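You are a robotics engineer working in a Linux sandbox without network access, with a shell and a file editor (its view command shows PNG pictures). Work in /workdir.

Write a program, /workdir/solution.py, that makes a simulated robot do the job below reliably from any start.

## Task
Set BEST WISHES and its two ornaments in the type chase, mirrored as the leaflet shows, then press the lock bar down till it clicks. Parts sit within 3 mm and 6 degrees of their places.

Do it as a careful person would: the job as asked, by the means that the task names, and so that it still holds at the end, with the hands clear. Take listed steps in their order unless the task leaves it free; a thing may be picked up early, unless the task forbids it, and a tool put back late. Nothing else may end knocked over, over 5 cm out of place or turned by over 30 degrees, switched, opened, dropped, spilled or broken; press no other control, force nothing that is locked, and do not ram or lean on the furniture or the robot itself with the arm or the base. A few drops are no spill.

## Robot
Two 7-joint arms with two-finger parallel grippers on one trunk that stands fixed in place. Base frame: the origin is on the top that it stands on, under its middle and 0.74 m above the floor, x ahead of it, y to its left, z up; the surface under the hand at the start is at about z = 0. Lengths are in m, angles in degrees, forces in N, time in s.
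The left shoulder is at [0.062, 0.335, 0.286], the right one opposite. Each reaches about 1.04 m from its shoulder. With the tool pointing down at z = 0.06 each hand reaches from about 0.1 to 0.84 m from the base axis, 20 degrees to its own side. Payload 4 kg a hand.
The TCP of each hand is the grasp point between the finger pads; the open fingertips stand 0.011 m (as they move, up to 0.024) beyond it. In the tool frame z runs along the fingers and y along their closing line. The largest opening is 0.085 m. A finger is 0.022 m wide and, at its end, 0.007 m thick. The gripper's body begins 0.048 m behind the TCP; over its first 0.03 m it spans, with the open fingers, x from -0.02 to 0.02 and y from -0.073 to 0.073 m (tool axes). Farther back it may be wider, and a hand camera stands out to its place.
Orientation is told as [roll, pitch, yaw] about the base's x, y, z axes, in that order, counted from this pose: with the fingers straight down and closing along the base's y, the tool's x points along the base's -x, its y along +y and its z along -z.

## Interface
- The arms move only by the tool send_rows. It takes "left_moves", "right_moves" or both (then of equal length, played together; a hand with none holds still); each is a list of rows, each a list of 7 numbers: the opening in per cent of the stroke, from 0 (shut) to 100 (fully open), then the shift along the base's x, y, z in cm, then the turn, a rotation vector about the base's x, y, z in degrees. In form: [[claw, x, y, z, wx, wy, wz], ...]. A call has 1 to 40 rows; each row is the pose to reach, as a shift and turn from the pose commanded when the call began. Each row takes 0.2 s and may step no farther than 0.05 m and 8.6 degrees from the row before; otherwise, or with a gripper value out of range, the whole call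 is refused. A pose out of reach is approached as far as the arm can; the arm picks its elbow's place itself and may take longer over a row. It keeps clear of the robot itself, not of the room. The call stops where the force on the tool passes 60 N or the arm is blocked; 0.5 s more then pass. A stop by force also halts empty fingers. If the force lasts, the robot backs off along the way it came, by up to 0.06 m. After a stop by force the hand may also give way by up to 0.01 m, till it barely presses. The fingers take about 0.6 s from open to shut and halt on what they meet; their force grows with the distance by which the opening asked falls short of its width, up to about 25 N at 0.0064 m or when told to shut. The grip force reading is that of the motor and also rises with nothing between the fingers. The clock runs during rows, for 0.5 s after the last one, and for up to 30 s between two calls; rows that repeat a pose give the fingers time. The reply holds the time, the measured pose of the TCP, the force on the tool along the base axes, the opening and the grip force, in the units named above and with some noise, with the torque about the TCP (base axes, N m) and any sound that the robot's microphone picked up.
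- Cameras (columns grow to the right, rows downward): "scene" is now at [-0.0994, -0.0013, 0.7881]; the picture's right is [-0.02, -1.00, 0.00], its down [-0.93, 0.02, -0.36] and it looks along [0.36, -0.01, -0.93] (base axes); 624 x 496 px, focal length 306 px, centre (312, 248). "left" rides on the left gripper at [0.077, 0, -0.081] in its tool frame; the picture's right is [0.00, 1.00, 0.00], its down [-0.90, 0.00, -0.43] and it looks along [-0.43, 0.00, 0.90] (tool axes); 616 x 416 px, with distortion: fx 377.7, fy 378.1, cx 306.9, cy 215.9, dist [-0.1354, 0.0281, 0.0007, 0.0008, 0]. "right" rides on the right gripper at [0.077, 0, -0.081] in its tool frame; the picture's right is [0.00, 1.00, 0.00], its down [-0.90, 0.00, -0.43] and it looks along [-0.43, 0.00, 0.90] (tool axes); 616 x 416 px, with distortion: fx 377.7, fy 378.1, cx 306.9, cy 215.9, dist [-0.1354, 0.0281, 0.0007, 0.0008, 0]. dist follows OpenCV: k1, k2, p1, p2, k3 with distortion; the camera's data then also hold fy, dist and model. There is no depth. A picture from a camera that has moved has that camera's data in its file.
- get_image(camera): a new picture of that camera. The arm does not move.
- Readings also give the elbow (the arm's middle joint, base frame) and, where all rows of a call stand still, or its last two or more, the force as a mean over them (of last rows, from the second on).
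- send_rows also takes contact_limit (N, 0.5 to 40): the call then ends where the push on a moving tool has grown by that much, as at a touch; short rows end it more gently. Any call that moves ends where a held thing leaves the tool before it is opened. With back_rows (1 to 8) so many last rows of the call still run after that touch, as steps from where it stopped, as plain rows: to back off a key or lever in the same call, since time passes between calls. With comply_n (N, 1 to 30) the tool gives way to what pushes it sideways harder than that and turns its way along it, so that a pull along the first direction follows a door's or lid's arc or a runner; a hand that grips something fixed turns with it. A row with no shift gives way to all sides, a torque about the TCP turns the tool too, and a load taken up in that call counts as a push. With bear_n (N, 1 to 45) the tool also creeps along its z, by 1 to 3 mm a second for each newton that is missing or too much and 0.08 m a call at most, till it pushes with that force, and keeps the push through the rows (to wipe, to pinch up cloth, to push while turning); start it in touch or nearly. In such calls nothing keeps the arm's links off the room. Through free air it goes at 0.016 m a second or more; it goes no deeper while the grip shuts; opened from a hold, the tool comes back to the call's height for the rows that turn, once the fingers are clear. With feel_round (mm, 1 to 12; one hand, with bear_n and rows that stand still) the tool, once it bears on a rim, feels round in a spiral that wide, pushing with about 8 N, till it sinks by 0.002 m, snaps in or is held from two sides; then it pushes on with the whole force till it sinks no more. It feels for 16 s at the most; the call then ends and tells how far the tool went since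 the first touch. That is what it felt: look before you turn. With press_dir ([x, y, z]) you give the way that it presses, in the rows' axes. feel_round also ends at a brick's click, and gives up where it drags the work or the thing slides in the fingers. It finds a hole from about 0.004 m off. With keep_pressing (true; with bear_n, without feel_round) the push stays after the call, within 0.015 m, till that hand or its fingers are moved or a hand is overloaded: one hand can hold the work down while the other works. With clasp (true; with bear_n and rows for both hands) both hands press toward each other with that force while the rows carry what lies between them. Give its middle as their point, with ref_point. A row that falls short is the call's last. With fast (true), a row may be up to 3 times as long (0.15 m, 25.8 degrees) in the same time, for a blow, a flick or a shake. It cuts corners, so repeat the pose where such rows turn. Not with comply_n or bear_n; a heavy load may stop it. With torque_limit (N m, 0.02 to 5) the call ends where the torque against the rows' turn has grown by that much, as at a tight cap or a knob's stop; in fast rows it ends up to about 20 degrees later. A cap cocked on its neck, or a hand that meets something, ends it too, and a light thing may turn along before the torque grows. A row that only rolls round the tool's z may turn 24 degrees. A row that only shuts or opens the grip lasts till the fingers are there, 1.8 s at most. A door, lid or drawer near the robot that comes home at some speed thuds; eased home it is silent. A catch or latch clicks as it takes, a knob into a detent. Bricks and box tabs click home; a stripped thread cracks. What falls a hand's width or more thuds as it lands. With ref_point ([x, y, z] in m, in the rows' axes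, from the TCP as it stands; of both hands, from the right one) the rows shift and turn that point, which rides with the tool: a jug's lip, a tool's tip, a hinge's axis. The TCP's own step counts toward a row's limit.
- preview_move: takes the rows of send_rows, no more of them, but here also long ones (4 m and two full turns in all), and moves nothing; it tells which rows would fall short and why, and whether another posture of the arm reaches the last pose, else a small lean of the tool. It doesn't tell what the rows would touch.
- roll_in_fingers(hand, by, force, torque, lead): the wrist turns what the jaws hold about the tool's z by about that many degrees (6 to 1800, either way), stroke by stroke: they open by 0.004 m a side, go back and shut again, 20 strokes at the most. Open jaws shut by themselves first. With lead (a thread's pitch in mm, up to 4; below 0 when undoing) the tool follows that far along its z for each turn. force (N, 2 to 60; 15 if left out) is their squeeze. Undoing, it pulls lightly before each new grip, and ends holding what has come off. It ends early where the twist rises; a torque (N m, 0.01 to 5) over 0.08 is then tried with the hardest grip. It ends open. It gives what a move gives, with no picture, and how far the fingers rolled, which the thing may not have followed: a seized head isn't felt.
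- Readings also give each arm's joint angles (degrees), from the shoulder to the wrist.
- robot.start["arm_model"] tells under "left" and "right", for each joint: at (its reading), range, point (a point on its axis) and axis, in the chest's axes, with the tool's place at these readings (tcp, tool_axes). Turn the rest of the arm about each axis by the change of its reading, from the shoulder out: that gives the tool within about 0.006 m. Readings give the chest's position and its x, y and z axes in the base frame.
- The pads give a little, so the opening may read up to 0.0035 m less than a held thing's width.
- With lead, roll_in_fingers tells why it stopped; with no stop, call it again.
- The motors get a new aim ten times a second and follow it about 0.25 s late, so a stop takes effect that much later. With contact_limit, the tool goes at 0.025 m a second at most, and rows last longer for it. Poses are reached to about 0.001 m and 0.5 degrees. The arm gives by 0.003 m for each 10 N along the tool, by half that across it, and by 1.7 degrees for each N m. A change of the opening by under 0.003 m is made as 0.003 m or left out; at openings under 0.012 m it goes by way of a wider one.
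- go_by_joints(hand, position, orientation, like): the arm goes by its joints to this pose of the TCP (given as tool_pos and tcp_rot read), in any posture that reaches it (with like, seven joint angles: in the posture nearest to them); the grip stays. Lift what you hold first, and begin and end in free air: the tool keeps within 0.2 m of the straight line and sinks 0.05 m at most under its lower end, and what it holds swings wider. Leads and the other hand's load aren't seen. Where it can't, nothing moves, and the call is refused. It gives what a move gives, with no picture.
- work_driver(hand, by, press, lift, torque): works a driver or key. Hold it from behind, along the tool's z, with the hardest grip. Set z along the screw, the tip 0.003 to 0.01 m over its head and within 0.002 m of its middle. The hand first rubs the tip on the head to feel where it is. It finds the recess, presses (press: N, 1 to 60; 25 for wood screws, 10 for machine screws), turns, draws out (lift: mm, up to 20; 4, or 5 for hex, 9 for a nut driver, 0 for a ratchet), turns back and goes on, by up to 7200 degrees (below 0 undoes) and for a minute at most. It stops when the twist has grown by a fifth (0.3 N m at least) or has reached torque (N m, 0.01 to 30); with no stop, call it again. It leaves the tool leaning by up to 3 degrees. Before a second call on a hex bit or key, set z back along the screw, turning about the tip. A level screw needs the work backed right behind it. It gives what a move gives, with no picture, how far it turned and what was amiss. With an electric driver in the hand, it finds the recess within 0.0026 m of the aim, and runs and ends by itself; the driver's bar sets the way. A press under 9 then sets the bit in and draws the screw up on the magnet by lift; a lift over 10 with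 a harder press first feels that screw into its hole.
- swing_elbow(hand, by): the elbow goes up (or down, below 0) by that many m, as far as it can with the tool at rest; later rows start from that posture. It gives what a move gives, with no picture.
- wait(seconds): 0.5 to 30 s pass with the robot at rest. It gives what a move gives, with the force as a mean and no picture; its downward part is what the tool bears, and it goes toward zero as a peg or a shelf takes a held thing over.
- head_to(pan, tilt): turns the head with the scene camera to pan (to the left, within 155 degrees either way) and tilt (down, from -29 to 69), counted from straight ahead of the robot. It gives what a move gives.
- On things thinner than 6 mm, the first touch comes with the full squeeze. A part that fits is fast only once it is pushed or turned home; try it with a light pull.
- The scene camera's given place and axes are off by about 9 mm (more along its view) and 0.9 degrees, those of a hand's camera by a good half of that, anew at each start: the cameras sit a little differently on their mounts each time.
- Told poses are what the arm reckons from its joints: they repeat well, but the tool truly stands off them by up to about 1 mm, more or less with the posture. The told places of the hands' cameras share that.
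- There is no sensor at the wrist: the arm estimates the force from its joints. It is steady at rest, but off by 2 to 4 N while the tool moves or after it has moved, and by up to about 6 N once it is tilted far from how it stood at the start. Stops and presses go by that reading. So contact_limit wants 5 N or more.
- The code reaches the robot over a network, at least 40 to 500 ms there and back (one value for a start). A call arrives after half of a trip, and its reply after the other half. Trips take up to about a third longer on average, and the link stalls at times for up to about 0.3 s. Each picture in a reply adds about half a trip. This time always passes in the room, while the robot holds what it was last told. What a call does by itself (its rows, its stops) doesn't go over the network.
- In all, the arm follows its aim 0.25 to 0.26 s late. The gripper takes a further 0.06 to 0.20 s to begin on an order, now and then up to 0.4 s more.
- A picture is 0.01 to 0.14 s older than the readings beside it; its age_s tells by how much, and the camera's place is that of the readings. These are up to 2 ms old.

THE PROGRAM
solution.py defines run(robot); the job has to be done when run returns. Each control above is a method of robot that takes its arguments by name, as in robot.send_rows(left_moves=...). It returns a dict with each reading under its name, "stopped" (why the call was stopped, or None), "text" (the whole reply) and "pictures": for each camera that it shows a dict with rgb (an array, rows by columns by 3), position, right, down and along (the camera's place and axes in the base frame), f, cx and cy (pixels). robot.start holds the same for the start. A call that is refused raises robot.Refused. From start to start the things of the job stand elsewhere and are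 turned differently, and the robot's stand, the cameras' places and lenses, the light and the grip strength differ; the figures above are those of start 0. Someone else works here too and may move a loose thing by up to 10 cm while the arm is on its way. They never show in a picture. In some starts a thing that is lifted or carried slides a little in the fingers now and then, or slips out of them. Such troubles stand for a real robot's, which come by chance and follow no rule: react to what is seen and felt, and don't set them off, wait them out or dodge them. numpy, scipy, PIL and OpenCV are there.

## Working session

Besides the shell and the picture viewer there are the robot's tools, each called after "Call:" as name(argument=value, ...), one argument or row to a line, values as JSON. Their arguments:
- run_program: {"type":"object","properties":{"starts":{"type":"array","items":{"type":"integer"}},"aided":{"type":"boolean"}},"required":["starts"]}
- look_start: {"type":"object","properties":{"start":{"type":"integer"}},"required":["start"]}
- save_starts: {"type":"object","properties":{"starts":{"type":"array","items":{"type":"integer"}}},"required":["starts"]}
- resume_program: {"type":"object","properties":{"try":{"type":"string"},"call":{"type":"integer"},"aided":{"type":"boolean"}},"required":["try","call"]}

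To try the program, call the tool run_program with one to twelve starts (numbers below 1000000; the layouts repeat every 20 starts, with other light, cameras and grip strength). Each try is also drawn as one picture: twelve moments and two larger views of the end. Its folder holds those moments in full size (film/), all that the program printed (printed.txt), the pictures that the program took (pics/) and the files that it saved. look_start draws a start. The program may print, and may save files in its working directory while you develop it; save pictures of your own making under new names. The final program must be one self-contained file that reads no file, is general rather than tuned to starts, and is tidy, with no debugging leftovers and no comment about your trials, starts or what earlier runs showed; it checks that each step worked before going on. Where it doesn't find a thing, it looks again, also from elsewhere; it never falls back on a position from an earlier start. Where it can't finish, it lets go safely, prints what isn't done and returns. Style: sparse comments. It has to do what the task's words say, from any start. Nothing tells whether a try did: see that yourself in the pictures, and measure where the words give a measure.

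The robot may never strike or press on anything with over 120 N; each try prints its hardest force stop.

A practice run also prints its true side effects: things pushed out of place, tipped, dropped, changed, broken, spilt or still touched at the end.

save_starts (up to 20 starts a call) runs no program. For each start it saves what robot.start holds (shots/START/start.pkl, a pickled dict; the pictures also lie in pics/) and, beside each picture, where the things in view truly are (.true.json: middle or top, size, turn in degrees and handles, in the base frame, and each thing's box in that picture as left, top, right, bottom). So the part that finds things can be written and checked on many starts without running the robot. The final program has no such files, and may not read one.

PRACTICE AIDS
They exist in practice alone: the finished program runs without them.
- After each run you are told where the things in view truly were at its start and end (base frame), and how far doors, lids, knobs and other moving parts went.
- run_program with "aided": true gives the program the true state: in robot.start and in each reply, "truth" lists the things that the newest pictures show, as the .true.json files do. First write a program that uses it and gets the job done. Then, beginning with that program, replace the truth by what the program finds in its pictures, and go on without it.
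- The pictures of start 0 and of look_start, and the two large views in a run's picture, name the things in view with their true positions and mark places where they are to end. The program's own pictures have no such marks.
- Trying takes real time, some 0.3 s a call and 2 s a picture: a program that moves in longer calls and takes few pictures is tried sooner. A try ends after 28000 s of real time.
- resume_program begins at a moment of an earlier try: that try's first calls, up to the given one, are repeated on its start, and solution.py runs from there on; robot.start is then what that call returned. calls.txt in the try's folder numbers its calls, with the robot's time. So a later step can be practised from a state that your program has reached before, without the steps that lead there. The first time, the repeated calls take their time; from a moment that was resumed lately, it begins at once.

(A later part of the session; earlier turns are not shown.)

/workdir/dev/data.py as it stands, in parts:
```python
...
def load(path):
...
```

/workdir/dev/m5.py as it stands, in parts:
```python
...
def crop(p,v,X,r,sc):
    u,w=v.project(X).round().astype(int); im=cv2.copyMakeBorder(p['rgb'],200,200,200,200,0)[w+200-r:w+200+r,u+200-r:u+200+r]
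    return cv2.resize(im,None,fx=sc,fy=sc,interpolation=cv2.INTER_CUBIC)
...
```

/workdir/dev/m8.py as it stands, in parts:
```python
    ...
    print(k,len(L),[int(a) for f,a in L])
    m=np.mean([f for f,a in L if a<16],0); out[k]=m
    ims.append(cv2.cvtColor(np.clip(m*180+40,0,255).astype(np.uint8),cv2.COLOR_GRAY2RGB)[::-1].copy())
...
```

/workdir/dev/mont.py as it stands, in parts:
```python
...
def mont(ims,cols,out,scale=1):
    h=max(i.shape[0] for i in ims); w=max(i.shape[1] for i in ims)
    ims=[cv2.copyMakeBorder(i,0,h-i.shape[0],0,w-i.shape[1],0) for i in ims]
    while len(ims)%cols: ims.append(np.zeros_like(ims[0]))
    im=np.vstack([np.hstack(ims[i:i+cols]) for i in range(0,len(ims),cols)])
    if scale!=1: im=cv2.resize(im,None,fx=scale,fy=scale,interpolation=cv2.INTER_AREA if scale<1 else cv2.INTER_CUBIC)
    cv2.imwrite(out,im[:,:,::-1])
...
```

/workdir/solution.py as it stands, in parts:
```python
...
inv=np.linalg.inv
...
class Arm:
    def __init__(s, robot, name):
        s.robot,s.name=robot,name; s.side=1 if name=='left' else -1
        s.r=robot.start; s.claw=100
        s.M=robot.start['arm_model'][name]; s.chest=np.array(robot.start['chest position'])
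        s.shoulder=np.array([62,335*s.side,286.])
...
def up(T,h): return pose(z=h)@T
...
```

View /workdir/pics/o.png

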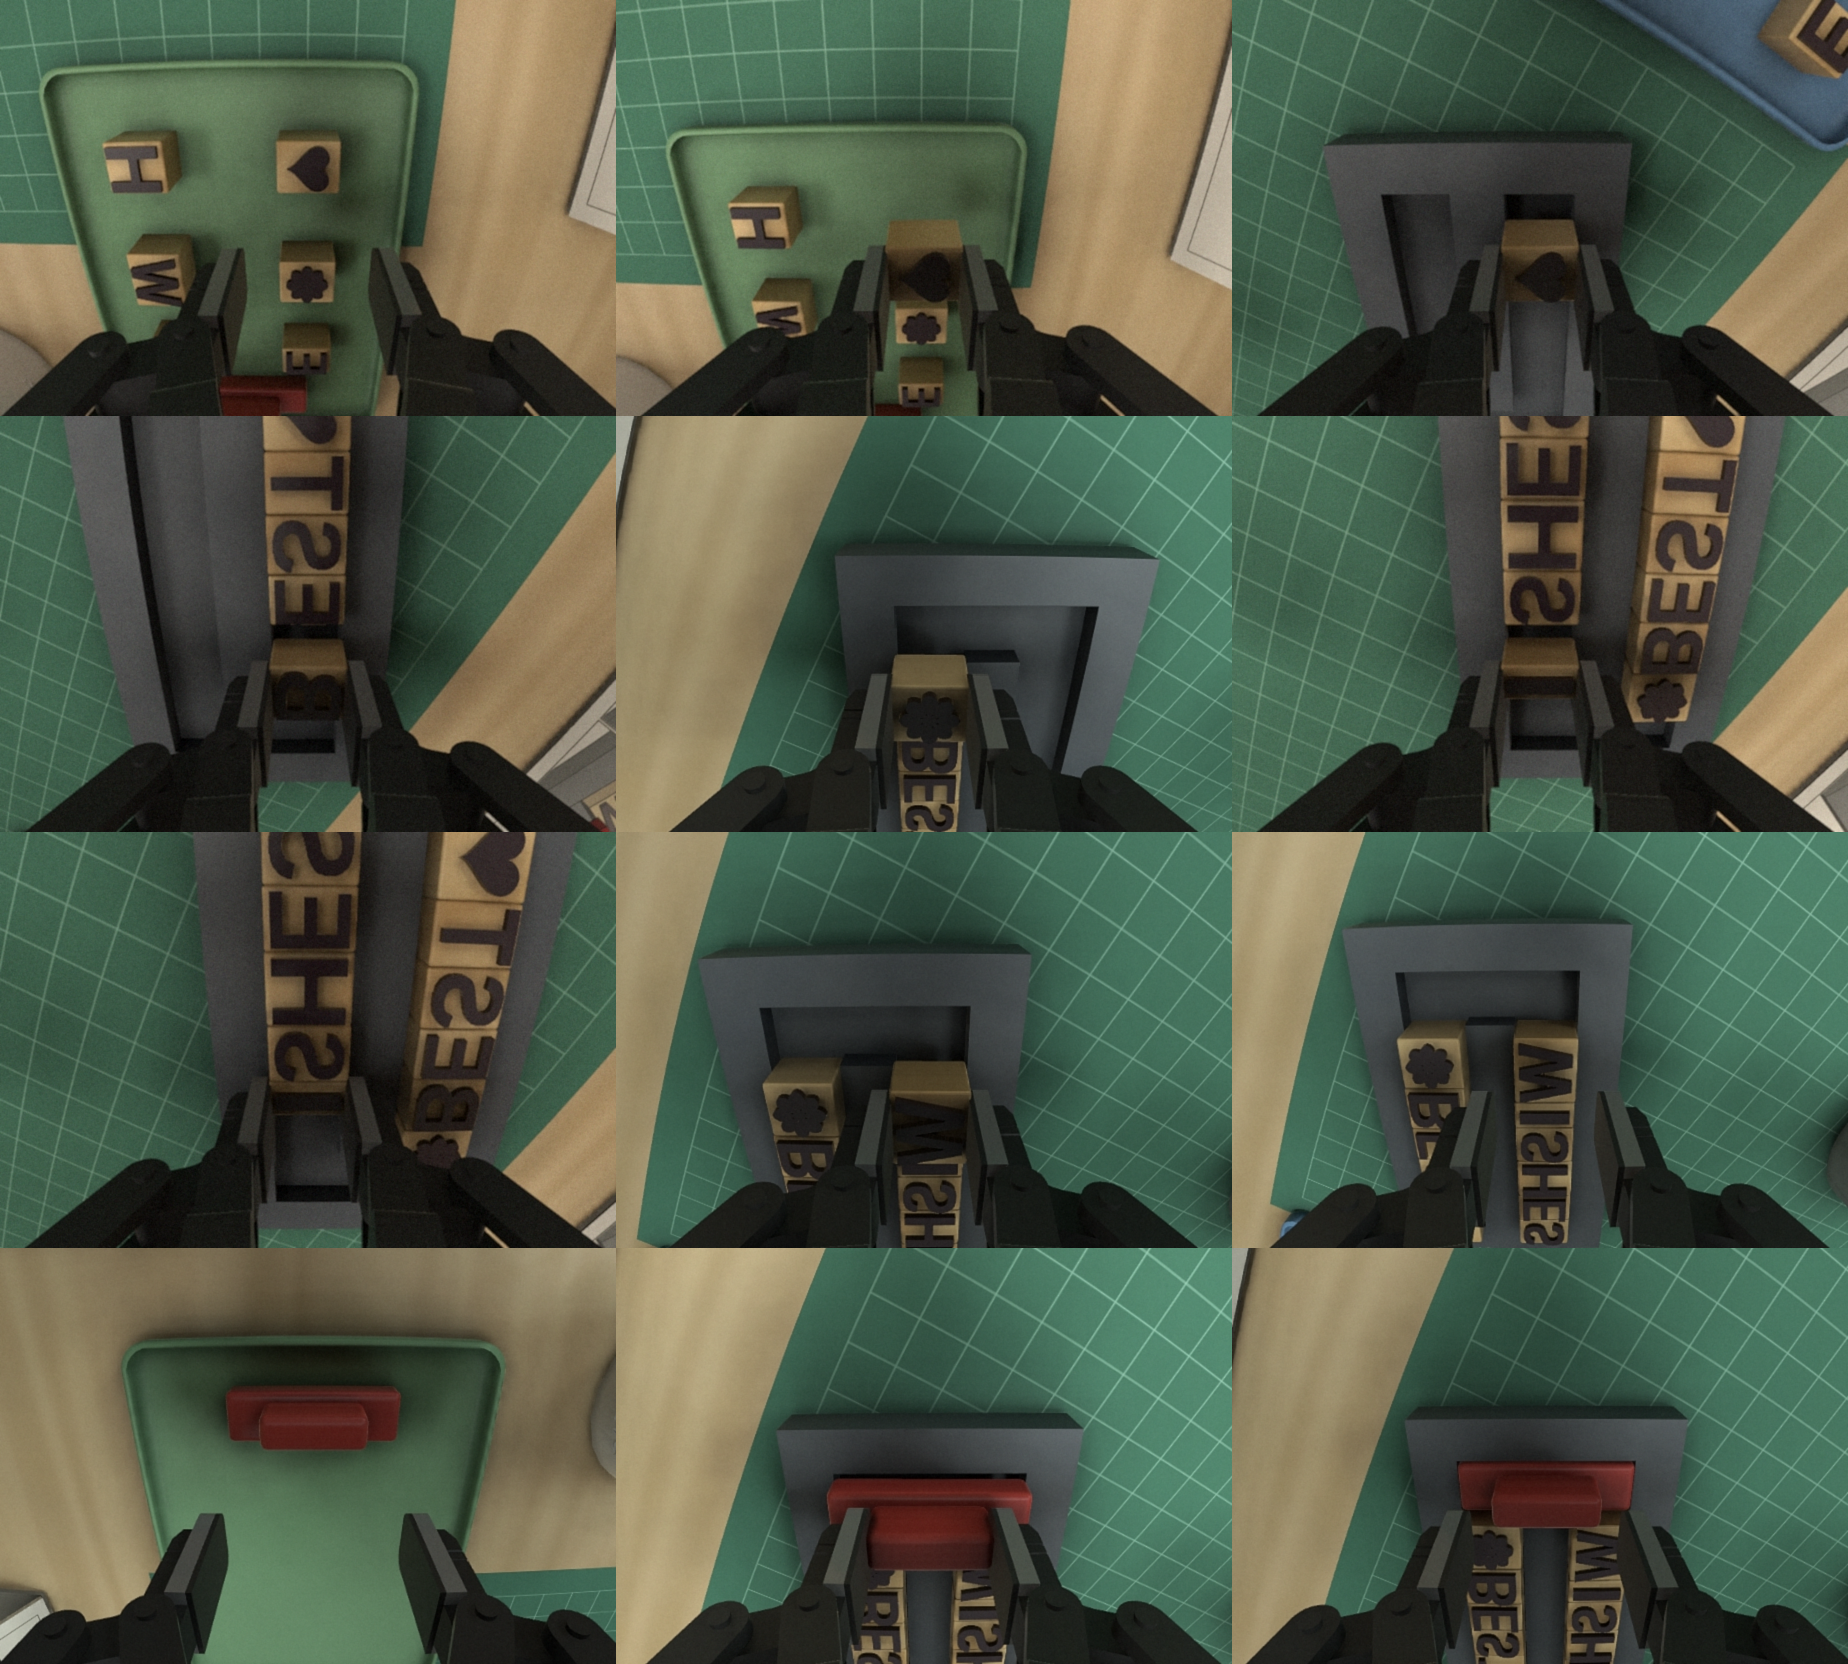

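```bash
cd /workdir; sed -i 's/if a<16\]/if a<27]/' dev/m8.py; python3 dev/m8.py; python3 -c "
import cv2; i=cv2.imread('pics/o.png'); cv2.imwrite('pics/o.png',cv2.resize(i,None,fx=.7,fy=.7,interpolation=cv2.INTER_AREA)); print(i.shape)"
```

```text
heart 5 [19, 22, 18, 21, 23]
t 5 [18, 20, 17, 20, 22]
s 15 [24, 9, 8, 22, 1, 20, 21, 3, 15, 24, 2, 10, 25, 1, 13]
e 10 [18, 23, 20, 23, 17, 21, 20, 26, 22, 28]
b 5 [11, 20, 17, 13, 15]
daisy 5 [23, 22, 20, 21, 20]
h 5 [19, 22, 21, 22, 24]
i 5 [16, 19, 16, 19, 21]
w 5 [22, 21, 20, 21, 21]
heart [(26, array([ -97, -114]), array([102, 114]))]
t [[-10, -104, -16, -98, -24, 61, -29, 67, -72, 74, -76, 97, -63, 106, 72, 105, 81, 114, 81, 52, 79, 66, 68, 71, 39, 64, 29, 48, 23, -99, 18, -105]]
s [(49, array([ -85, -103]), array([ 78, 103]))]
e [[79, -114, 70, -103, -55, -104, -71, -99, -74, -80, -68, -75, 26, -71, 32, -64, 33, -25, 25, -17, -46, -14, -57, -7, -57, 10, -50, 16, 28, 22, 30, 65, 23, 70, -62, 75, -66, 81, -63, 101, -23, 105, 71, 103, 79, 114]]
b [(18, array([ -83, -103]), array([ 92, 104])), (12, array([-24,  22]), array([49, 71])), (11, array([-39, -72]), array([ 50, -11]))]
daisy [(37, array([-102,  -94]), array([93, 94]))]
h [[101, -114, 96, -105, 59, -105, 49, -100, 43, -21, 30, -14, -37, -16, -42, -23, -46, -101, -55, -105, -101, -102, -101, 103, -60, 105, -46, 99, -41, 34, -36, 26, 22, 24, 38, 26, 42, 31, 49, 100, 61, 105, 93, 105, 101, 114]]
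i [[-10, -106, -22, -103, -26, -93, -27, 96, -20, 104, 20, 105, 30, 102, 34, 94, 32, -93, 26, -105]]
w [[-136, -86, -136, 114, -128, 105, -101, 105, -89, 99, -74, 38, -59, 0, -50, 12, -25, 101, -13, 105, 15, 104, 23, 95, 41, 19, 53, -6, 59, -3, 66, 15, 86, 100, 97, 105, 125, 102, 93, -56, 80, -100, 71, -104, 39, -104, 31, -100, 4, 3, -1, 8, -12, -15, -34, -100, -46, -104, -81, -101, -129, 79, -135, 62]]
(562, 1605, 3)
```

View /workdir/pics/o.png

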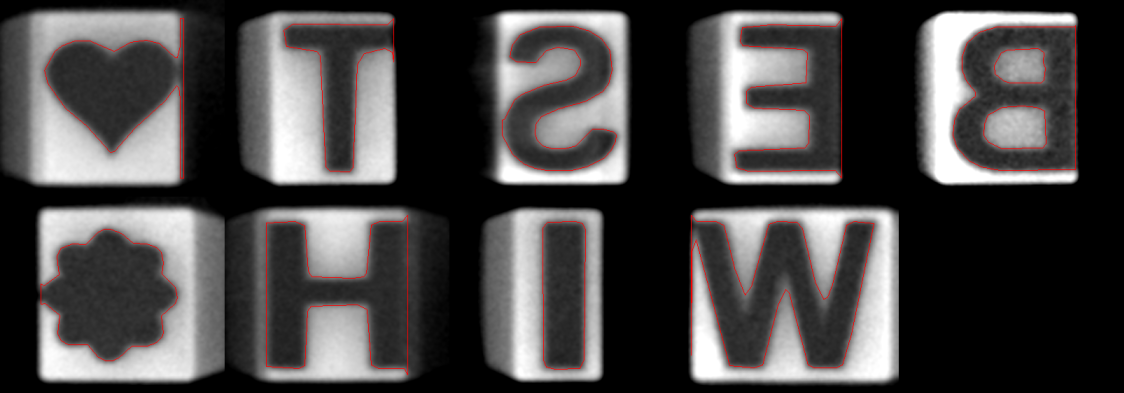

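```bash
cd /workdir; mkdir -p src; cat > dev/mkpoly0.py <<'E'
import pickle, numpy as np, cv2
G=pickle.load(open('dev/poly.pkl','rb')); gl=pickle.load(open('dev/gl.pkl','rb'))
def ccw(p,hole=False):
    p=np.array(p,float).reshape(-1,2); a=np.sum(p[:,0]*np.roll(p[:,1],-1)-p[:,1]*np.roll(p[:,0],-1))
    return p if (a>0)!=hole else p[::-1]
P={}
P['T']=[ccw([-22,-104,22,-104,22,70,76,70,76,104,-76,104,-76,70,-22,70])]
P['I']=[ccw([-25,-104,25,-104,25,104,-25,104])]
P['H']=[ccw([-92,-104,-48,-104,-48,-15,48,-15,48,-104,92,-104,92,104,48,104,48,23,-48,23,-48,104,-92,104])]
P['E']=[ccw([-72,-104,72,-104,72,104,-65,104,-65,71,30,71,30,19,-57,19,-57,-15,30,-15,30,-71,-72,-71])]
P['W']=[ccw([-128,104,-78,-104,-34,-104,0,35,34,-104,78,-104,128,104,90,104,57,-45,20,104,-20,104,-57,-45,-90,104])]
P['S']=[ccw(cv2.approxPolyDP(G['s'][0].astype(np.int32)[:,None],2.8,True)[:,0]+[2,0])]
b=G['b']; o=b[0].copy(); o[:,0]=np.minimum(o[:,0],84)
P['B']=[ccw([84,-104,84,104,-5,104,-45,97,-67,78,-73,52,-66,27,-42,8,-70,-6,-84,-28,-84,-58,-72,-82,-48,-98,-12,-104]),
        ccw([42,22,42,71,-3,71,-22,63,-28,46,-22,30,-3,22],1),ccw([42,-71,42,-11,-10,-11,-33,-21,-40,-41,-33,-61,-12,-71],1)]
h=np.array([0,-82,28,-48,62,-16,85,12,92,38,85,62,66,78,42,82,18,74,0,58]).reshape(-1,2)
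P['heart']=[ccw(np.r_[h,(h*[-1,1])[-2:0:-1]])]
P['daisy']=[ccw([r*np.array([np.cos(np.radians(a+45*k)),np.sin(np.radians(a+45*k))]) for k in range(8) for a,r in((-22.5,77),(-10,91),(0,94),(10,91))])]
pickle.dump(P,open('dev/poly0.pkl','wb')); print({k:[len(x) for x in v] for k,v in P.items()})
E
python3 dev/mkpoly0.py
cat > dev/mkglyph.py <<'E'
import pickle,sys,numpy as np,textwrap
P=pickle.load(open(sys.argv[1],'rb'))
out="# Outlines of the raised, mirrored faces: x,y in 0.1 mm; ' / ' begins a hole.\nGLYPHS = {\n"
for k in ('heart','daisy','B','E','H','I','S','T','W'):
    s=' / '.join(' '.join('%d,%d'%tuple(np.round(p)) for p in poly) for poly in P[k])
    lead="    '%s': "%k; L=textwrap.wrap(s,112-len(lead))
    out+=lead+(" '\n"+' '*len(lead)).join("'"+l for l in L)+"',\n"
open('src/b_glyphs.py','w').write(out+"}\n")
E
python3 dev/mkglyph.py dev/poly0.pkl
cat > src/a_head.py <<'E'
"""Sets BEST WISHES and its ornaments in the type chase and locks them in with the bar.

Lengths are in mm, angles in degrees, poses are 4x4 matrices. The frame of a part or of the chase has its origin in
the middle of its foot, x along the rows toward the lock bar, y toward the letters' heads and z up.
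"""
from collections import namedtuple
from functools import lru_cache

import cv2
import numpy as np
from numpy.linalg import inv, norm
from scipy.ndimage import gaussian_filter1d
from scipy.spatial.transform import Rotation

# The forme as the leaflet shows it, from the closed end of the chase to the bar.
ROWS = ((22.95, ('heart', 'T', 'S', 'E', 'B', 'daisy')), (-22.95, ('S', 'E', 'H', 'S', 'I', 'W')))
WIDTH = {'heart': 22.2, 'daisy': 22.3, 'B': 20.2, 'E': 17.6, 'H': 22.0, 'I': 12.9, 'S': 18.8, 'T': 18.0, 'W': 29.0}
DEPTH, BODY, FACE = 25.0, 21.0, 23.0
PLATE, HANDLE = (21.8, 71.0, 12.7), (13.0, 39.6, 32.0)
CHASE, FLOOR = (180.0, 110.0, 20.0), 10.0
ROW_START, ROW_END, CHANNEL_END, WALL, RIB = -71.0, 49.7, 72.3, 35.9, 10.05

E
cat > src/c_vision.py <<'E'

WARM, GREY, NOT_GREEN, RED = (1, -.5, -.5), (1 / 3, 1 / 3, 1 / 3), (.5, -1, .5), (1, -1, 0)

Box = namedtuple('Box', 'pose low high')
Fit = namedtuple('Fit', 'kind pose agree edges')


# ---- geometry ----

def pose(x=0, y=0, z=0, yaw=0, pitch=0, roll=0):
    T = np.eye(4)
    T[:3, :3] = Rotation.from_euler('ZYX', (yaw, pitch, roll), degrees=True).as_matrix()
    T[:3, 3] = x, y, z
    return T


def nudge(v):
    T = np.eye(4)
    T[:3, :3] = Rotation.from_rotvec(v[3:], degrees=True).as_matrix()
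    T[:3, 3] = v[:3]
    return T


def apply(T, points):
    return np.asarray(points) @ T[:3, :3].T + T[:3, 3]


def yaw_of(T):
    return np.degrees(np.arctan2(T[1, 0], T[0, 0]))


def turn_of(T):
    return Rotation.from_matrix(T[:3, :3]).as_rotvec(degrees=True)


def apart(A, B):
    return norm(A[:2, 3] - B[:2, 3])


def solids(kind, T=np.eye(4)):
    sizes = (PLATE, HANDLE) if kind == 'bar' else (CHASE,) if kind == 'chase' else ((WIDTH[kind], DEPTH, FACE),)
    return [Box(T, np.array([-x / 2, -y / 2, 0]), np.array([x / 2, y / 2, z])) for x, y, z in sizes]


def fingertip(opening):
    """How far the fingertips stand beyond the TCP."""
    return np.sqrt(56.7 ** 2 - (opening / 2 - 5.5) ** 2) - 32


def fingers(T, opening):
    inner, tip = opening / 2, fingertip(opening)
    spans = ((12, inner, inner + 9, tip - 42, tip + 1), (15, inner + 7, inner + 20, tip - 50, tip - 17),
             (21, inner - 1, inner + 60, tip - 90, tip - 38))
    return [Box(T, np.array([-x, min(s * a, s * b), top]), np.array([x, max(s * a, s * b), end]))
            for x, a, b, top, end in spans for s in (1, -1)]


def hidden(eye, points, boxes):
    result = np.zeros(len(points), bool)
    for box in boxes:
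        back = inv(box.pose)
        p = apply(back, points)
        ray = apply(back, eye) - p
        ray[np.abs(ray) < 1e-9] = 1e-9
        a, b = (box.low - p) / ray, (box.high - p) / ray
        result |= np.maximum(np.minimum(a, b).max(1), 0) < np.minimum(np.maximum(a, b).min(1), 1)
    return result


# ---- edge models: rows of (middle, half tangent, direction in which the colour falls off, colour) ----

def segment(a, b, out, colour, step, trim=0.):
    a, b = np.array(a, float), np.array(b, float)
    length = norm(b - a)
    count = max(1, round((length - 2 * trim) / step))
    along, size = (b - a) / length, (length - 2 * trim) / count
    return [[*(a + along * (trim + size * (k + .5))), *(along * size / 2), *out, *colour] for k in range(count)]


def sides(polygon):
    for a, b in zip(polygon, np.roll(polygon, -1, 0)):
        yield a, b, np.array([b[1] - a[1], a[0] - b[0], 0]) / norm(b - a)


def silhouette(low, high, radius, eye, colour, step):
    low, high, edges = np.add(low, radius), np.subtract(high, radius), []
    for axis in range(3):
        i, j = (axis + 1) % 3, (axis + 2) % 3
        for si, sj in ((-1, -1), (-1, 1), (1, -1), (1, 1)):
            a = low.copy()
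            a[i], a[j] = (high if si > 0 else low)[i], (high if sj > 0 else low)[j]
            b, ray, out = a.copy(), eye - a, np.zeros(3)
            b[axis] = high[axis]
            if ray[i] * si * ray[j] * sj < 0:
                out[i], out[j] = si * abs(ray[j]), sj * abs(ray[i])
                out /= norm(out)
                edges += segment(a + radius * out, b + radius * out, out, colour, step, .7)
    return np.array(edges)


@lru_cache(None)
def glyph(kind):
    """The edges of a raised face, and its mask with 0.1 mm pixels."""
    polygons = [np.array([p.split(',') for p in text.split()], np.int32) for text in GLYPHS[kind].split('/')]
    edges = [e for polygon in polygons for a, b, out in sides(polygon / 10)
             for e in segment((*a, FACE), (*b, FACE), -out, WARM, 3, .25)]
    return np.array(edges), cv2.fillPoly(np.zeros((401, 401), np.uint8), polygons, 1, offset=(200, 200))


def on_glyph(kind, points):
    pixel = np.clip(np.round(points[..., :2] * 10).astype(int) + 200, 0, 400)
    return glyph(kind)[1][pixel[..., 1], pixel[..., 0]] > 0


def block_edges(kind, eye):
    def at_height(p, z):
        return p + (eye - p) * ((z - p[:, 2]) / (eye[2] - p[:, 2]))[:, None]

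    def behind_glyph(p):
        return np.any([on_glyph(kind, at_height(p, z)) for z in np.linspace(BODY, FACE, 4)], 0)

    half = np.array([WIDTH[kind], DEPTH]) / 2
    outline = silhouette((*-half, 0), (*half, BODY), .9, eye, WARM, 4)
    if eye[2] - FACE < .25 * norm(eye):
        return outline
    face = glyph(kind)[0].copy()
    face[((eye - face[:, :3]) * face[:, 6:9]).sum(1) < 0, 2] = BODY
    wood = at_height(face[:, :3] - .9 * face[:, 6:9], BODY)
    face = face[(np.abs(wood[:, :2]) < half).all(1) & ~behind_glyph(wood)]
    return np.r_[outline[~behind_glyph(outline[:, :3] - .8 * outline[:, 6:9])], face]


def bar_edges(eye):
    plate, handle = solids('bar')
    edges = np.r_[silhouette(plate.low, plate.high, 2, eye, RED, 4),
                  silhouette(handle.low + (0, 0, 8), handle.high, 2, eye, RED, 4)]
    beside = edges[:, :3] + 1.5 * edges[:, 6:9]
    return edges[~hidden(eye, beside + (beside - eye), (plate, handle))]


def chase_edges(eye):
    x, y, top = CHASE[0] / 2, CHASE[1] / 2, CHASE[2]
    rim = np.array([(-x, -y), (x, -y), (x, y), (-x, y)])
    well = np.array([(ROW_START, WALL), (CHANNEL_END, WALL), (CHANNEL_END, -WALL), (ROW_START, -WALL),
                     (ROW_START, -RIB), (ROW_END, -RIB), (ROW_END, RIB), (ROW_START, RIB)])
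    edges = []
    for polygon, height, backdrop in ((rim, top, NOT_GREEN), (well, top - FLOOR, GREY)):
        for a, b, out in sides(polygon):
            for e in segment((*a, top), (*b, top), out, GREY, 6, 1.5):
                ray = eye - e[:3]
                wall_angle = np.degrees(height * (ray @ out) / (ray @ ray))
                if wall_angle > .5:
                    edges.append(e)
                elif wall_angle < -.05:
                    edges.append(e[:9] + list(backdrop))
    return np.array(edges)


# ---- pictures ----

class View:
    def __init__(self, picture, mount=np.eye(4), hand=()):
        self.rgb = picture['rgb'].astype(np.float32)
        self.size = np.array(self.rgb.shape[1::-1])
        self.told = pose(*np.multiply(picture['position'], 1000))
        axes = np.transpose([picture['right'], picture['down'], picture['along']])
        self.told[:3, :3] = Rotation.from_matrix(axes).as_matrix()
        self.mount, self.hand = mount, list(hand)
        self.focal = np.array([picture['f'], picture.get('fy', picture['f'])])
        self.centre = np.array([picture['cx'], picture['cy']])
        self.distortion = picture.get('dist', np.zeros(5))

    @property
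    def pose(self):
        return self.told @ self.mount

    def project(self, T, points):
        q = apply(inv(self.pose) @ T, points)
        x, y = np.moveaxis(np.clip(q[..., :2] / np.maximum(q[..., 2:], 1), -3, 3), -1, 0)
        k1, k2, p1, p2, k3 = self.distortion
        r2 = x * x + y * y
        gain = 1 + r2 * (k1 + r2 * (k2 + r2 * k3))
        return self.centre + self.focal * np.stack([x * gain + 2 * p1 * x * y + p2 * (r2 + 2 * x * x),
                                                    y * gain + 2 * p2 * x * y + p1 * (r2 + 2 * y * y)], -1)

    def contains(self, pixels):
        return ((pixels > 4) & (pixels < self.size - 5)).all(-1)

    def sample(self, pixels):
        grid = pixels.reshape(-1, pixels.shape[-2], 2).astype(np.float32)
        colours = cv2.remap(self.rgb, grid, None, cv2.INTER_CUBIC, borderMode=cv2.BORDER_REPLICATE)
        return colours.reshape(*pixels.shape[:-1], 3)


def plane(half, cell):
    count = round(half / cell)
    x, y = np.meshgrid(*[np.arange(-count, count + 1) * cell] * 2)
    return np.stack([x, y, 0 * x], -1)


class Trace:
    """Where the visible edges of a model at pose T are found in a view, within reach pixels."""

    def __init__(self, view, kind, T, reach, others=()):
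        eye = view.pose[:3, 3]
        local = apply(inv(T), eye)
        E = bar_edges(local) if kind == 'bar' else chase_edges(local) if kind == 'chase' else block_edges(kind, local)
        seen = view.contains(view.project(T, E[:, :3])) & ~hidden(eye, apply(T, E[:, :3]), view.hand)
        for side in (-1, 1):
            seen &= ~hidden(eye, apply(T, E[:, :3] + side * E[:, 6:9]), others)
        self.view, self.count = view, seen.sum()
        self.points, tangent, out, colour = np.split(E[seen], 4, 1)
        self.found, self.normal, self.strength = np.zeros((0, 2)), np.zeros((0, 2)), np.zeros(0)
        if self.count:
            self.search(T, tangent, out, colour, reach)
        self.weight = np.clip(self.strength / 8, 0, 1) ** 2

    def search(self, T, tangent, out, colour, reach):
        view, p = self.view, self.points
        at = view.project(T, p)
        along = view.project(T, p + tangent) - at
        normal = along[:, ::-1] * (1, -1) / norm(along, axis=1)[:, None]
        normal *= np.sign(((view.project(T, p + out / 2) - at) * normal).sum(1))[:, None]
        offsets = np.arange(-reach - 3, reach + 3.1, .5)
        grid = (at[:, None, None] + np.linspace(-1, 1, 9)[:, None, None] * along[:, None, None]
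                + offsets[:, None] * normal[:, None, None])
        profile = (view.sample(grid).mean(1) * colour[:, None]).sum(-1)
        fall = -2 * gaussian_filter1d(profile, 1.6, axis=1, order=1, mode='nearest')
        best, row = np.argmax(fall[:, 6:-6], 1) + 6, np.arange(len(p))
        a, b, c = (fall[row, best + k] for k in (-1, 0, 1))
        offset = offsets[best] + np.clip(.25 * (a - c) / np.minimum(a - 2 * b + c, -1e-6), -.5, .5)
        self.found, self.normal = at + normal * offset[:, None], normal
        self.strength = np.where((b >= a) & (b >= c) & (b > .7), b, 0)

    def miss(self, T):
        return ((self.view.project(T, self.points) - self.found) * self.normal).sum(1)


def solve(misses, weight, x, sigma, scale):
    """Robust least squares on misses(x), linearised at x, with a prior of width sigma round zero."""
    sigma, now = np.asarray(sigma, float), misses(x)
    J = np.transpose([(misses(x + .01 * unit) - now) / .01 for unit in np.eye(len(x))]) * sigma
    start = x / np.maximum(sigma, 1e-9)
    now, y = now - J @ start, start
    for factor in (4, 2, 1, 1, 1, 1):
        w = weight / (1 + ((now + J @ y) / (factor * scale)) ** 2)
        y = -np.linalg.solve(J.T @ (J * w[:, None]) + np.eye(len(x)), J.T @ (w * now))
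    return y * sigma


def fit(kind, T, views, sigma, reaches=(5, 3, 2), others=()):
    """Fits a model to its edges; sigma tells how far it may shift and turn in its own axes."""
    x = np.zeros(6)
    for reach in reaches:
        traces = [Trace(view, kind, T @ nudge(x), reach, others) for view in views]
        x = solve(lambda v: np.concatenate([t.miss(T @ nudge(v)) for t in traces]),
                  np.concatenate([t.weight for t in traces]), x, sigma, max(.5, reach / 6))
    T = T @ nudge(x)
    faint = 1.2 if kind == 'chase' else 2
    agree = min(((np.abs(t.miss(T)) < 1.2) & (t.strength > faint)).sum() / max(t.count, 1) for t in traces)
    return Fit(kind, T, agree, min(t.count for t in traces))


@lru_cache(None)
def template(kind, yaw):
    """What a thing looks like from above, and where that look is known."""
    half, cell = {'chase': (120, 3), 'bar': (44, 1.5)}.get(kind, (20, .8))
    p = apply(pose(yaw=-yaw), plane(half, cell))
    outside = (np.abs(p[..., :2]) - solids(kind)[0].high[:2]).max(-1)
    if kind == 'chase':
        value, known = outside < 0, (outside > -18) & (outside < 14)
    elif kind == 'bar':
        value, known = outside < 0, outside < 6
    else:
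        value, known = ~on_glyph(kind, p), outside < -.5
    value = cv2.GaussianBlur(value.astype(np.float32), (0, 0), .7)
    value = (value - value[known].mean()) * known
    return value / norm(value), known.astype(np.float32)


def matches(view, kind, frame, half, yaws, limit=4):
    """The likeliest poses of a thing that stands on the xy plane of frame within half of its origin."""
    margin, cell, height = {'chase': (120, 3, 16), 'bar': (44, 1.5, 12)}.get(kind, (20, .8, 22))
    grid = plane(half + margin, cell)
    pixels = view.project(frame @ pose(z=height), grid)
    r, g, b = np.moveaxis(view.sample(pixels), -1, 0)
    if kind == 'chase':
        image = -150 * np.minimum(np.ptp([r, g, b], axis=0) / (np.max([r, g, b], 0) + 10), .35)
    elif kind == 'bar':
        image = np.clip(300 * (r - g) / (r + g + 10), 60, 120)
    else:
        image = np.maximum(r - (g + b) / 2, 0)
    scores = []
    for yaw in yaws:
        value, known = template(kind, yaw)
        spread = cv2.filter2D(image * image, -1, known) - cv2.filter2D(image, -1, known) ** 2 / known.sum()
        scores.append(cv2.filter2D(image, -1, value) / np.sqrt(np.maximum(spread, 0) + 16 * known.sum()))
    score = np.max(scores, 0) * view.contains(pixels) * (np.abs(grid).max(-1) <= half)
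    peaks = np.argwhere((score > .45) & (score == cv2.dilate(score, np.ones((13, 13)))))
    peaks = sorted(map(tuple, peaks), key=lambda p: -score[p])[:limit]
    return [(score[p], frame @ pose(*grid[p], yaws[np.argmax([s[p] for s in scores])])) for p in peaks]
E
cat > dev/build.sh <<'E'
#!/bin/bash
cd /workdir; cat src/[a-z]_*.py > dev/sol.py
if [ "$1" = dbg ]; then cat dev/sol.py dev/debug.py > solution.py; elif [ "$1" = final ]; then cp dev/sol.py solution.py; fi
E
chmod +x dev/build.sh; dev/build.sh
cat > dev/common.py <<'E'
import sys; sys.path.insert(0,'/workdir/dev')
import sol; from sol import *; from data import load; from mont import mont; import pickle,time
np.set_printoptions(precision=2,suppress=True,linewidth=200)
def kind_of(n):
    if 'bar' in n: return 'bar'
    if 'chase' in n: return 'chase'
    if 'block' not in n: return None
    return n.split()[1].upper() if 'letter' in n else n.split()[0]
def TP(t): return pose(t['centre'][0]*1e3,t['centre'][1]*1e3,t['foot_top_z'][0]*1e3,t['yaw'])
def mkview(p,s):
    T=p['T'].copy(); w=p['w']
    if w<1: T[:3,3]*=1000; w*=1000
    return View(p,np.load(f'/workdir/dev/mount_{s}_{p["cam"]}.npy'),fingers(T,w))
def draw(v,items,scale=2,crop=None):
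    im=cv2.resize(np.clip(v.rgb*1.5,0,255).astype(np.uint8),None,fx=scale,fy=scale,interpolation=cv2.INTER_CUBIC)
    for kind,T,others in items:
        t=Trace(v,kind,T,2,others); m=t.miss(T)
        for uv,mm,st in zip(v.project(T,t.points),m,t.strength):
            cv2.circle(im,tuple(np.round((uv+.5)*scale-.5).astype(int)),1,(0,255,0) if abs(mm)<1.2 and st>(1.2 if kind=='chase' else 2) else (255,0,0),-1)
    if crop is not None:
        x,y=(np.array(crop[:2])*scale).astype(int); h=int(crop[2]*scale); im=cv2.copyMakeBorder(im,h,h,h,h,0)[y:y+2*h,x:x+2*h]
    return im
E
cat > dev/t1.py <<'E'
from common import *
# refine glyph polygons and widths
P0=pickle.load(open('dev/poly0.pkl','rb'))
obs=[]
for s,run in [(s,'006') for s in (0,2,3,5,8,9)]+[(0,'007'),(2,'008'),(3,'008'),(5,'008'),(8,'008')]:
  truth,P=load(f'runs/{run}_start{s}/shots.pkl')
  for p in P:
    if p['cam']=='scene' or (run!='006' and not p['name'].startswith('look')): continue
    v=mkview(p,s)
    for t in p['truth'] or truth:
        k=kind_of(t['name'])
        if k not in WIDTH or t['foot_top_z'][0]>.005: continue
        T=TP(t); uv=v.project(T,np.array([0,0,20.]))
        if not(60<uv[0]<556 and 50<uv[1]<370) or norm(v.pose[:3,3]-T[:3,3])>230: continue
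        if hidden(v.pose[:3,3],apply(T,[(a,b,20) for a in(-17,17) for b in(-17,17)]),v.hand).any(): continue
        obs.append([k,v,T])
print(len(obs))
for it in range(3):
  sol.glyph.cache_clear()
  for k in P0: sol.GLYPHS[k]=' / '.join(' '.join('%d,%d'%tuple(np.round(p)) for p in poly) for poly in P0[k])
  for k in P0:
    V=np.concatenate(P0[k])/10; nxt=np.concatenate([np.roll(np.arange(len(p)),-1)+sum(len(q) for q in P0[k][:i]) for i,p in enumerate(P0[k])])
    O=[o for o in obs if o[0]==k]; rows=[];ys=[];ag=[]; nv=len(V)*2+4
    for vi,o in enumerate(O):
        f=fit(k,o[2],[o[1]],(3,3,0,0,0,3),(6,3,2) if it==0 else (2,)); o[2]=f.pose; ag.append(f.agree); v=o[1]
        t=Trace(v,k,f.pose,3); m=t.miss(f.pose)
        J=np.transpose([((v.project(f.pose,t.points+u*.1)-v.project(f.pose,t.points))*t.normal).sum(1)*10 for u in np.eye(3)])
        for p,mm,st,j in zip(t.points,m,t.strength,J):
            if st<3 or abs(mm)>2: continue
            r=np.zeros(nv+2*len(O)); r[nv+2*vi:nv+2*vi+2]=j[:2]
            if p[2] in (BODY,FACE):
                a,b=V,V[nxt]; u=np.clip(((p[:2]-a)*(b-a)).sum(1)/((b-a)**2).sum(1),0,1); i=np.argmin(norm(a+(b-a)*u[:,None]-p[:2],axis=1))
                r[2*i:2*i+2]=j[:2]*(1-u[i]); r[2*nxt[i]:2*nxt[i]+2]=j[:2]*u[i]
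            else:
                r[nv-4]=j[0]*np.sign(p[0])/2; r[nv-3]=j[1]*np.sign(p[1])/2
            rows.append(r); ys.append(-mm)
    A=np.array(rows); x=np.linalg.solve(A.T@A+np.diag(np.r_[np.ones(nv)*15,np.ones(2*len(O))*.1]),A.T@ys)
    V=V+x[:len(V)*2].reshape(-1,2); i=0
    for j,p in enumerate(P0[k]): P0[k][j]=V[i:i+len(p)]*10; i+=len(p)
    if it in(0,2): print(k,len(O),'agree %.2f min %.2f'%(np.mean(ag),min(ag)),'dw,dd',x[nv-4:nv-2],'rms %.2f'%np.std(A@x-ys),V.min(0),V.max(0))
pickle.dump(P0,open('dev/poly1.pkl','wb'))
im=np.full((300,300*9,3),255,np.uint8)
for i,k in enumerate(P0): cv2.polylines(im,[np.round(p*[1,-1]+[150+300*i,150]).astype(np.int32) for p in P0[k]],True,(0,0,0),2)
mont([im],1,'pics/o.png',.45)
E
cd /workdir && PYTHONPATH=dev python3 dev/t1.py
```

```text
{'T': [8], 'I': [4], 'H': [12], 'E': [12], 'W': [13], 'S': [39], 'B': [14, 7, 7], 'heart': [18], 'daisy': [32]}Traceback (most recent call last):
  File "/workdir/dev/t1.py", line 1, in <module>
    from common import *
  File "/workdir/dev/common.py", line 2, in <module>
    import sol; from sol import *; from data import load; from mont import mont; import pickle,time
    ^^^^^^^^^^
  File "/workdir/dev/sol.py", line 9, in <module>
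    import cv2
ModuleNotFoundError: No module named 'cv2'
```

```bash
cd /workdir && time python3 dev/t1.py
```

```text
337
T 29 agree 0.92 min 0.78 dw,dd [ 0.17 -0.02] rms 0.28 [ -7.54 -10.46] [ 7.49 10.43]
I 30 agree 0.98 min 0.83 dw,dd [ 0.11 -0.07] rms 0.30 [ -2.65 -10.4 ] [ 2.76 10.42]
H 23 agree 0.96 min 0.78 dw,dd [-0.06 -0.01] rms 0.21 [ -9.4  -10.41] [ 9.57 10.44]
E 50 agree 0.92 min 0.77 dw,dd [-0.21  0.04] rms 0.27 [ -7.08 -10.49] [ 7.31 10.46]
W 41 agree 0.95 min 0.72 dw,dd [-0.03  0.04] rms 0.29 [-12.88 -10.48] [12.86 10.45]
S 88 agree 0.88 min 0.74 dw,dd [0.07 0.04] rms 0.35 [ -7.92 -10.5 ] [ 7.72 10.46]
B 27 agree 0.79 min 0.53 dw,dd [0.19 0.04] rms 0.33 [ -8.67 -10.42] [ 8.41 10.44]
heart 16 agree 0.94 min 0.78 dw,dd [-0.58  0.07] rms 0.25 [-9.13 -8.01] [9.13 8.26]
daisy 33 agree 0.98 min 0.93 dw,dd [0.1  0.07] rms 0.31 [-9.51 -9.49] [9.49 9.46]
T 29 agree 0.98 min 0.88 dw,dd [ 0.18 -0.03] rms 0.28 [ -7.5  -10.51] [ 7.35 10.4 ]
I 30 agree 0.98 min 0.80 dw,dd [ 0.07 -0.07] rms 0.27 [ -2.63 -10.4 ] [ 2.79 10.48]
H 23 agree 0.98 min 0.90 dw,dd [-0.04 -0.01] rms 0.21 [ -9.4 -10.4] [ 9.67 10.47]
E 50 agree 0.96 min 0.84 dw,dd [-0.22  0.05] rms 0.27 [ -7.07 -10.5 ] [ 7.38 10.48]
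W 41 agree 0.96 min 0.70 dw,dd [-0.03  0.04] rms 0.28 [-12.88 -10.49] [12.84 10.45]
S 88 agree 0.93 min 0.76 dw,dd [0.08 0.04] rms 0.36 [ -7.86 -10.53] [ 7.71 10.49]
B 27 agree 0.83 min 0.54 dw,dd [0.22 0.04] rms 0.34 [ -8.7  -10.47] [ 8.35 10.4 ]
heart 16 agree 0.96 min 0.87 dw,dd [-0.58  0.07] rms 0.24 [-9.13 -7.91] [9.13 8.27]
daisy 33 agree 0.98 min 0.93 dw,dd [0.1  0.07] rms 0.31 [-9.57 -9.57] [9.57 9.45]
real	0m8.315s
user	0m10.611s
sys	0m0.435s
```

```bash
cd /workdir && python3 dev/mkglyph.py dev/poly1.pkl && sed -i "s/^WIDTH = .*/WIDTH = {'heart': 21.7, 'daisy': 22.4, 'B': 20.4, 'E': 17.4, 'H': 22.0, 'I': 13.0, 'S': 18.9, 'T': 18.2, 'W': 29.0}/" src/a_head.py && dev/build.sh && cat > dev/t2.py <<'E'
from common import *
s=3; truth,P=load(f'runs/008_start{s}/shots.pkl')
def pic(n,i=0): return [p for p in P if p['name']==n][i]
ims=[]
for n,k in (('look b','B'),('look s','S'),('look w','W'),('look bar','bar')):
    p=pic(n); v=mkview(p,s); t=min([t for t in p['truth'] if kind_of(t['name'])==k],key=lambda t:apart(TP(t),p['T']))
    f=fit(k,TP(t),[v],(3,3,3,0,0,3),(8,4,2)); print(n,f.agree,f.edges,(inv(TP(t))@f.pose)[:3,3])
    ims.append(draw(v,[(k,f.pose,())],2.5,(*v.project(f.pose,np.array([0,0,15.])),60)))
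big=[]
for n,k in (('pre i','I'),('pre w','W'),('pre bar','bar'),('pre b','B')):
    p=pic(n); v=mkview(p,s); tr=[t for t in p['truth'] if kind_of(t['name'])]
    t=max([t for t in tr if kind_of(t['name'])==k],key=lambda t:t['centre'][2])
    f=fit(k,TP(t),[v],(3,1,3,.5,3,1),(8,4,2)); print(n,f.agree,f.edges,(inv(TP(t))@f.pose)[:3,3],turn_of(inv(TP(t))@f.pose))
    C=TP([u for u in tr if 'chase' in u['name']][0])
    others=[b for u in tr if 'chase' not in u['name'] for b in solids(kind_of(u['name']),TP(u))]
    c=fit('chase',C,[v],(3,3,1,.3,.3,3),(10,5,3,2),others); print('  chase',c.agree,c.edges,(inv(C)@c.pose)[:3,3],turn_of(inv(C)@c.pose))
    ims.append(draw(v,[(k,f.pose,())],2.5,(*v.project(f.pose,np.array([0,0,15.])),60)))
    im=draw(v,[('chase',c.pose,others)],1)
    g=plane(1,1); ys,xs=np.mgrid[0:416:1,0:616:1]
    for b in v.hand:
        cs=np.array([[x,y,z] for x in(b.low[0],b.high[0]) for y in(b.low[1],b.high[1]) for z in (b.low[2],b.high[2])])
        cv2.polylines(im,[cv2.convexHull(v.project(b.pose,cs).astype(np.int32))],True,(255,255,0))
    big.append(im[:,8:608])
mont(big,2,'/tmp/a.png'); mont(ims,4,'/tmp/b.png')
a,b=cv2.imread('/tmp/a.png'),cv2.imread('/tmp/b.png'); cv2.imwrite('pics/o.png',np.vstack([a,b[:,:1200]]))
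E
python3 dev/t2.py
```

```text
look b 0.7230769230769231 65 [ 0.25 -2.34  0.78]
look s 0.9848484848484849 66 [-1.05 -0.97  0.48]
look w 0.9861111111111112 72 [-1.14 -0.8   0.52]
look bar 1.0 41 [-1.29 -1.13 -0.31]
pre i 0.8333333333333334 36 [-1.68 -1.92  0.25] [ 0.11 -0.77  0.08]
  chase 0.9344262295081968 61 [-1.16 -2.55 -0.37] [0.07 0.01 0.02]
pre w 0.5454545454545454 55 [-1.48 -0.06  0.77] [-0.03  0.1  -0.16]
  chase 0.9666666666666667 60 [-1.51 -0.54  0.23] [ 0.05 -0.08 -0.06]
pre bar 0.9428571428571428 35 [-1.57 -0.32  0.98] [-0.01  1.11 -0.37]
  chase 0.9444444444444444 36 [-1.08 -0.45  0.32] [ 0.   -0.05 -0.03]
pre b 0.5 50 [-1.4  -2.33 -0.33] [0.12 0.53 0.28]
  chase 1.0 79 [-1.46 -2.45 -0.19] [-0.03  0.01 -0.05]
```

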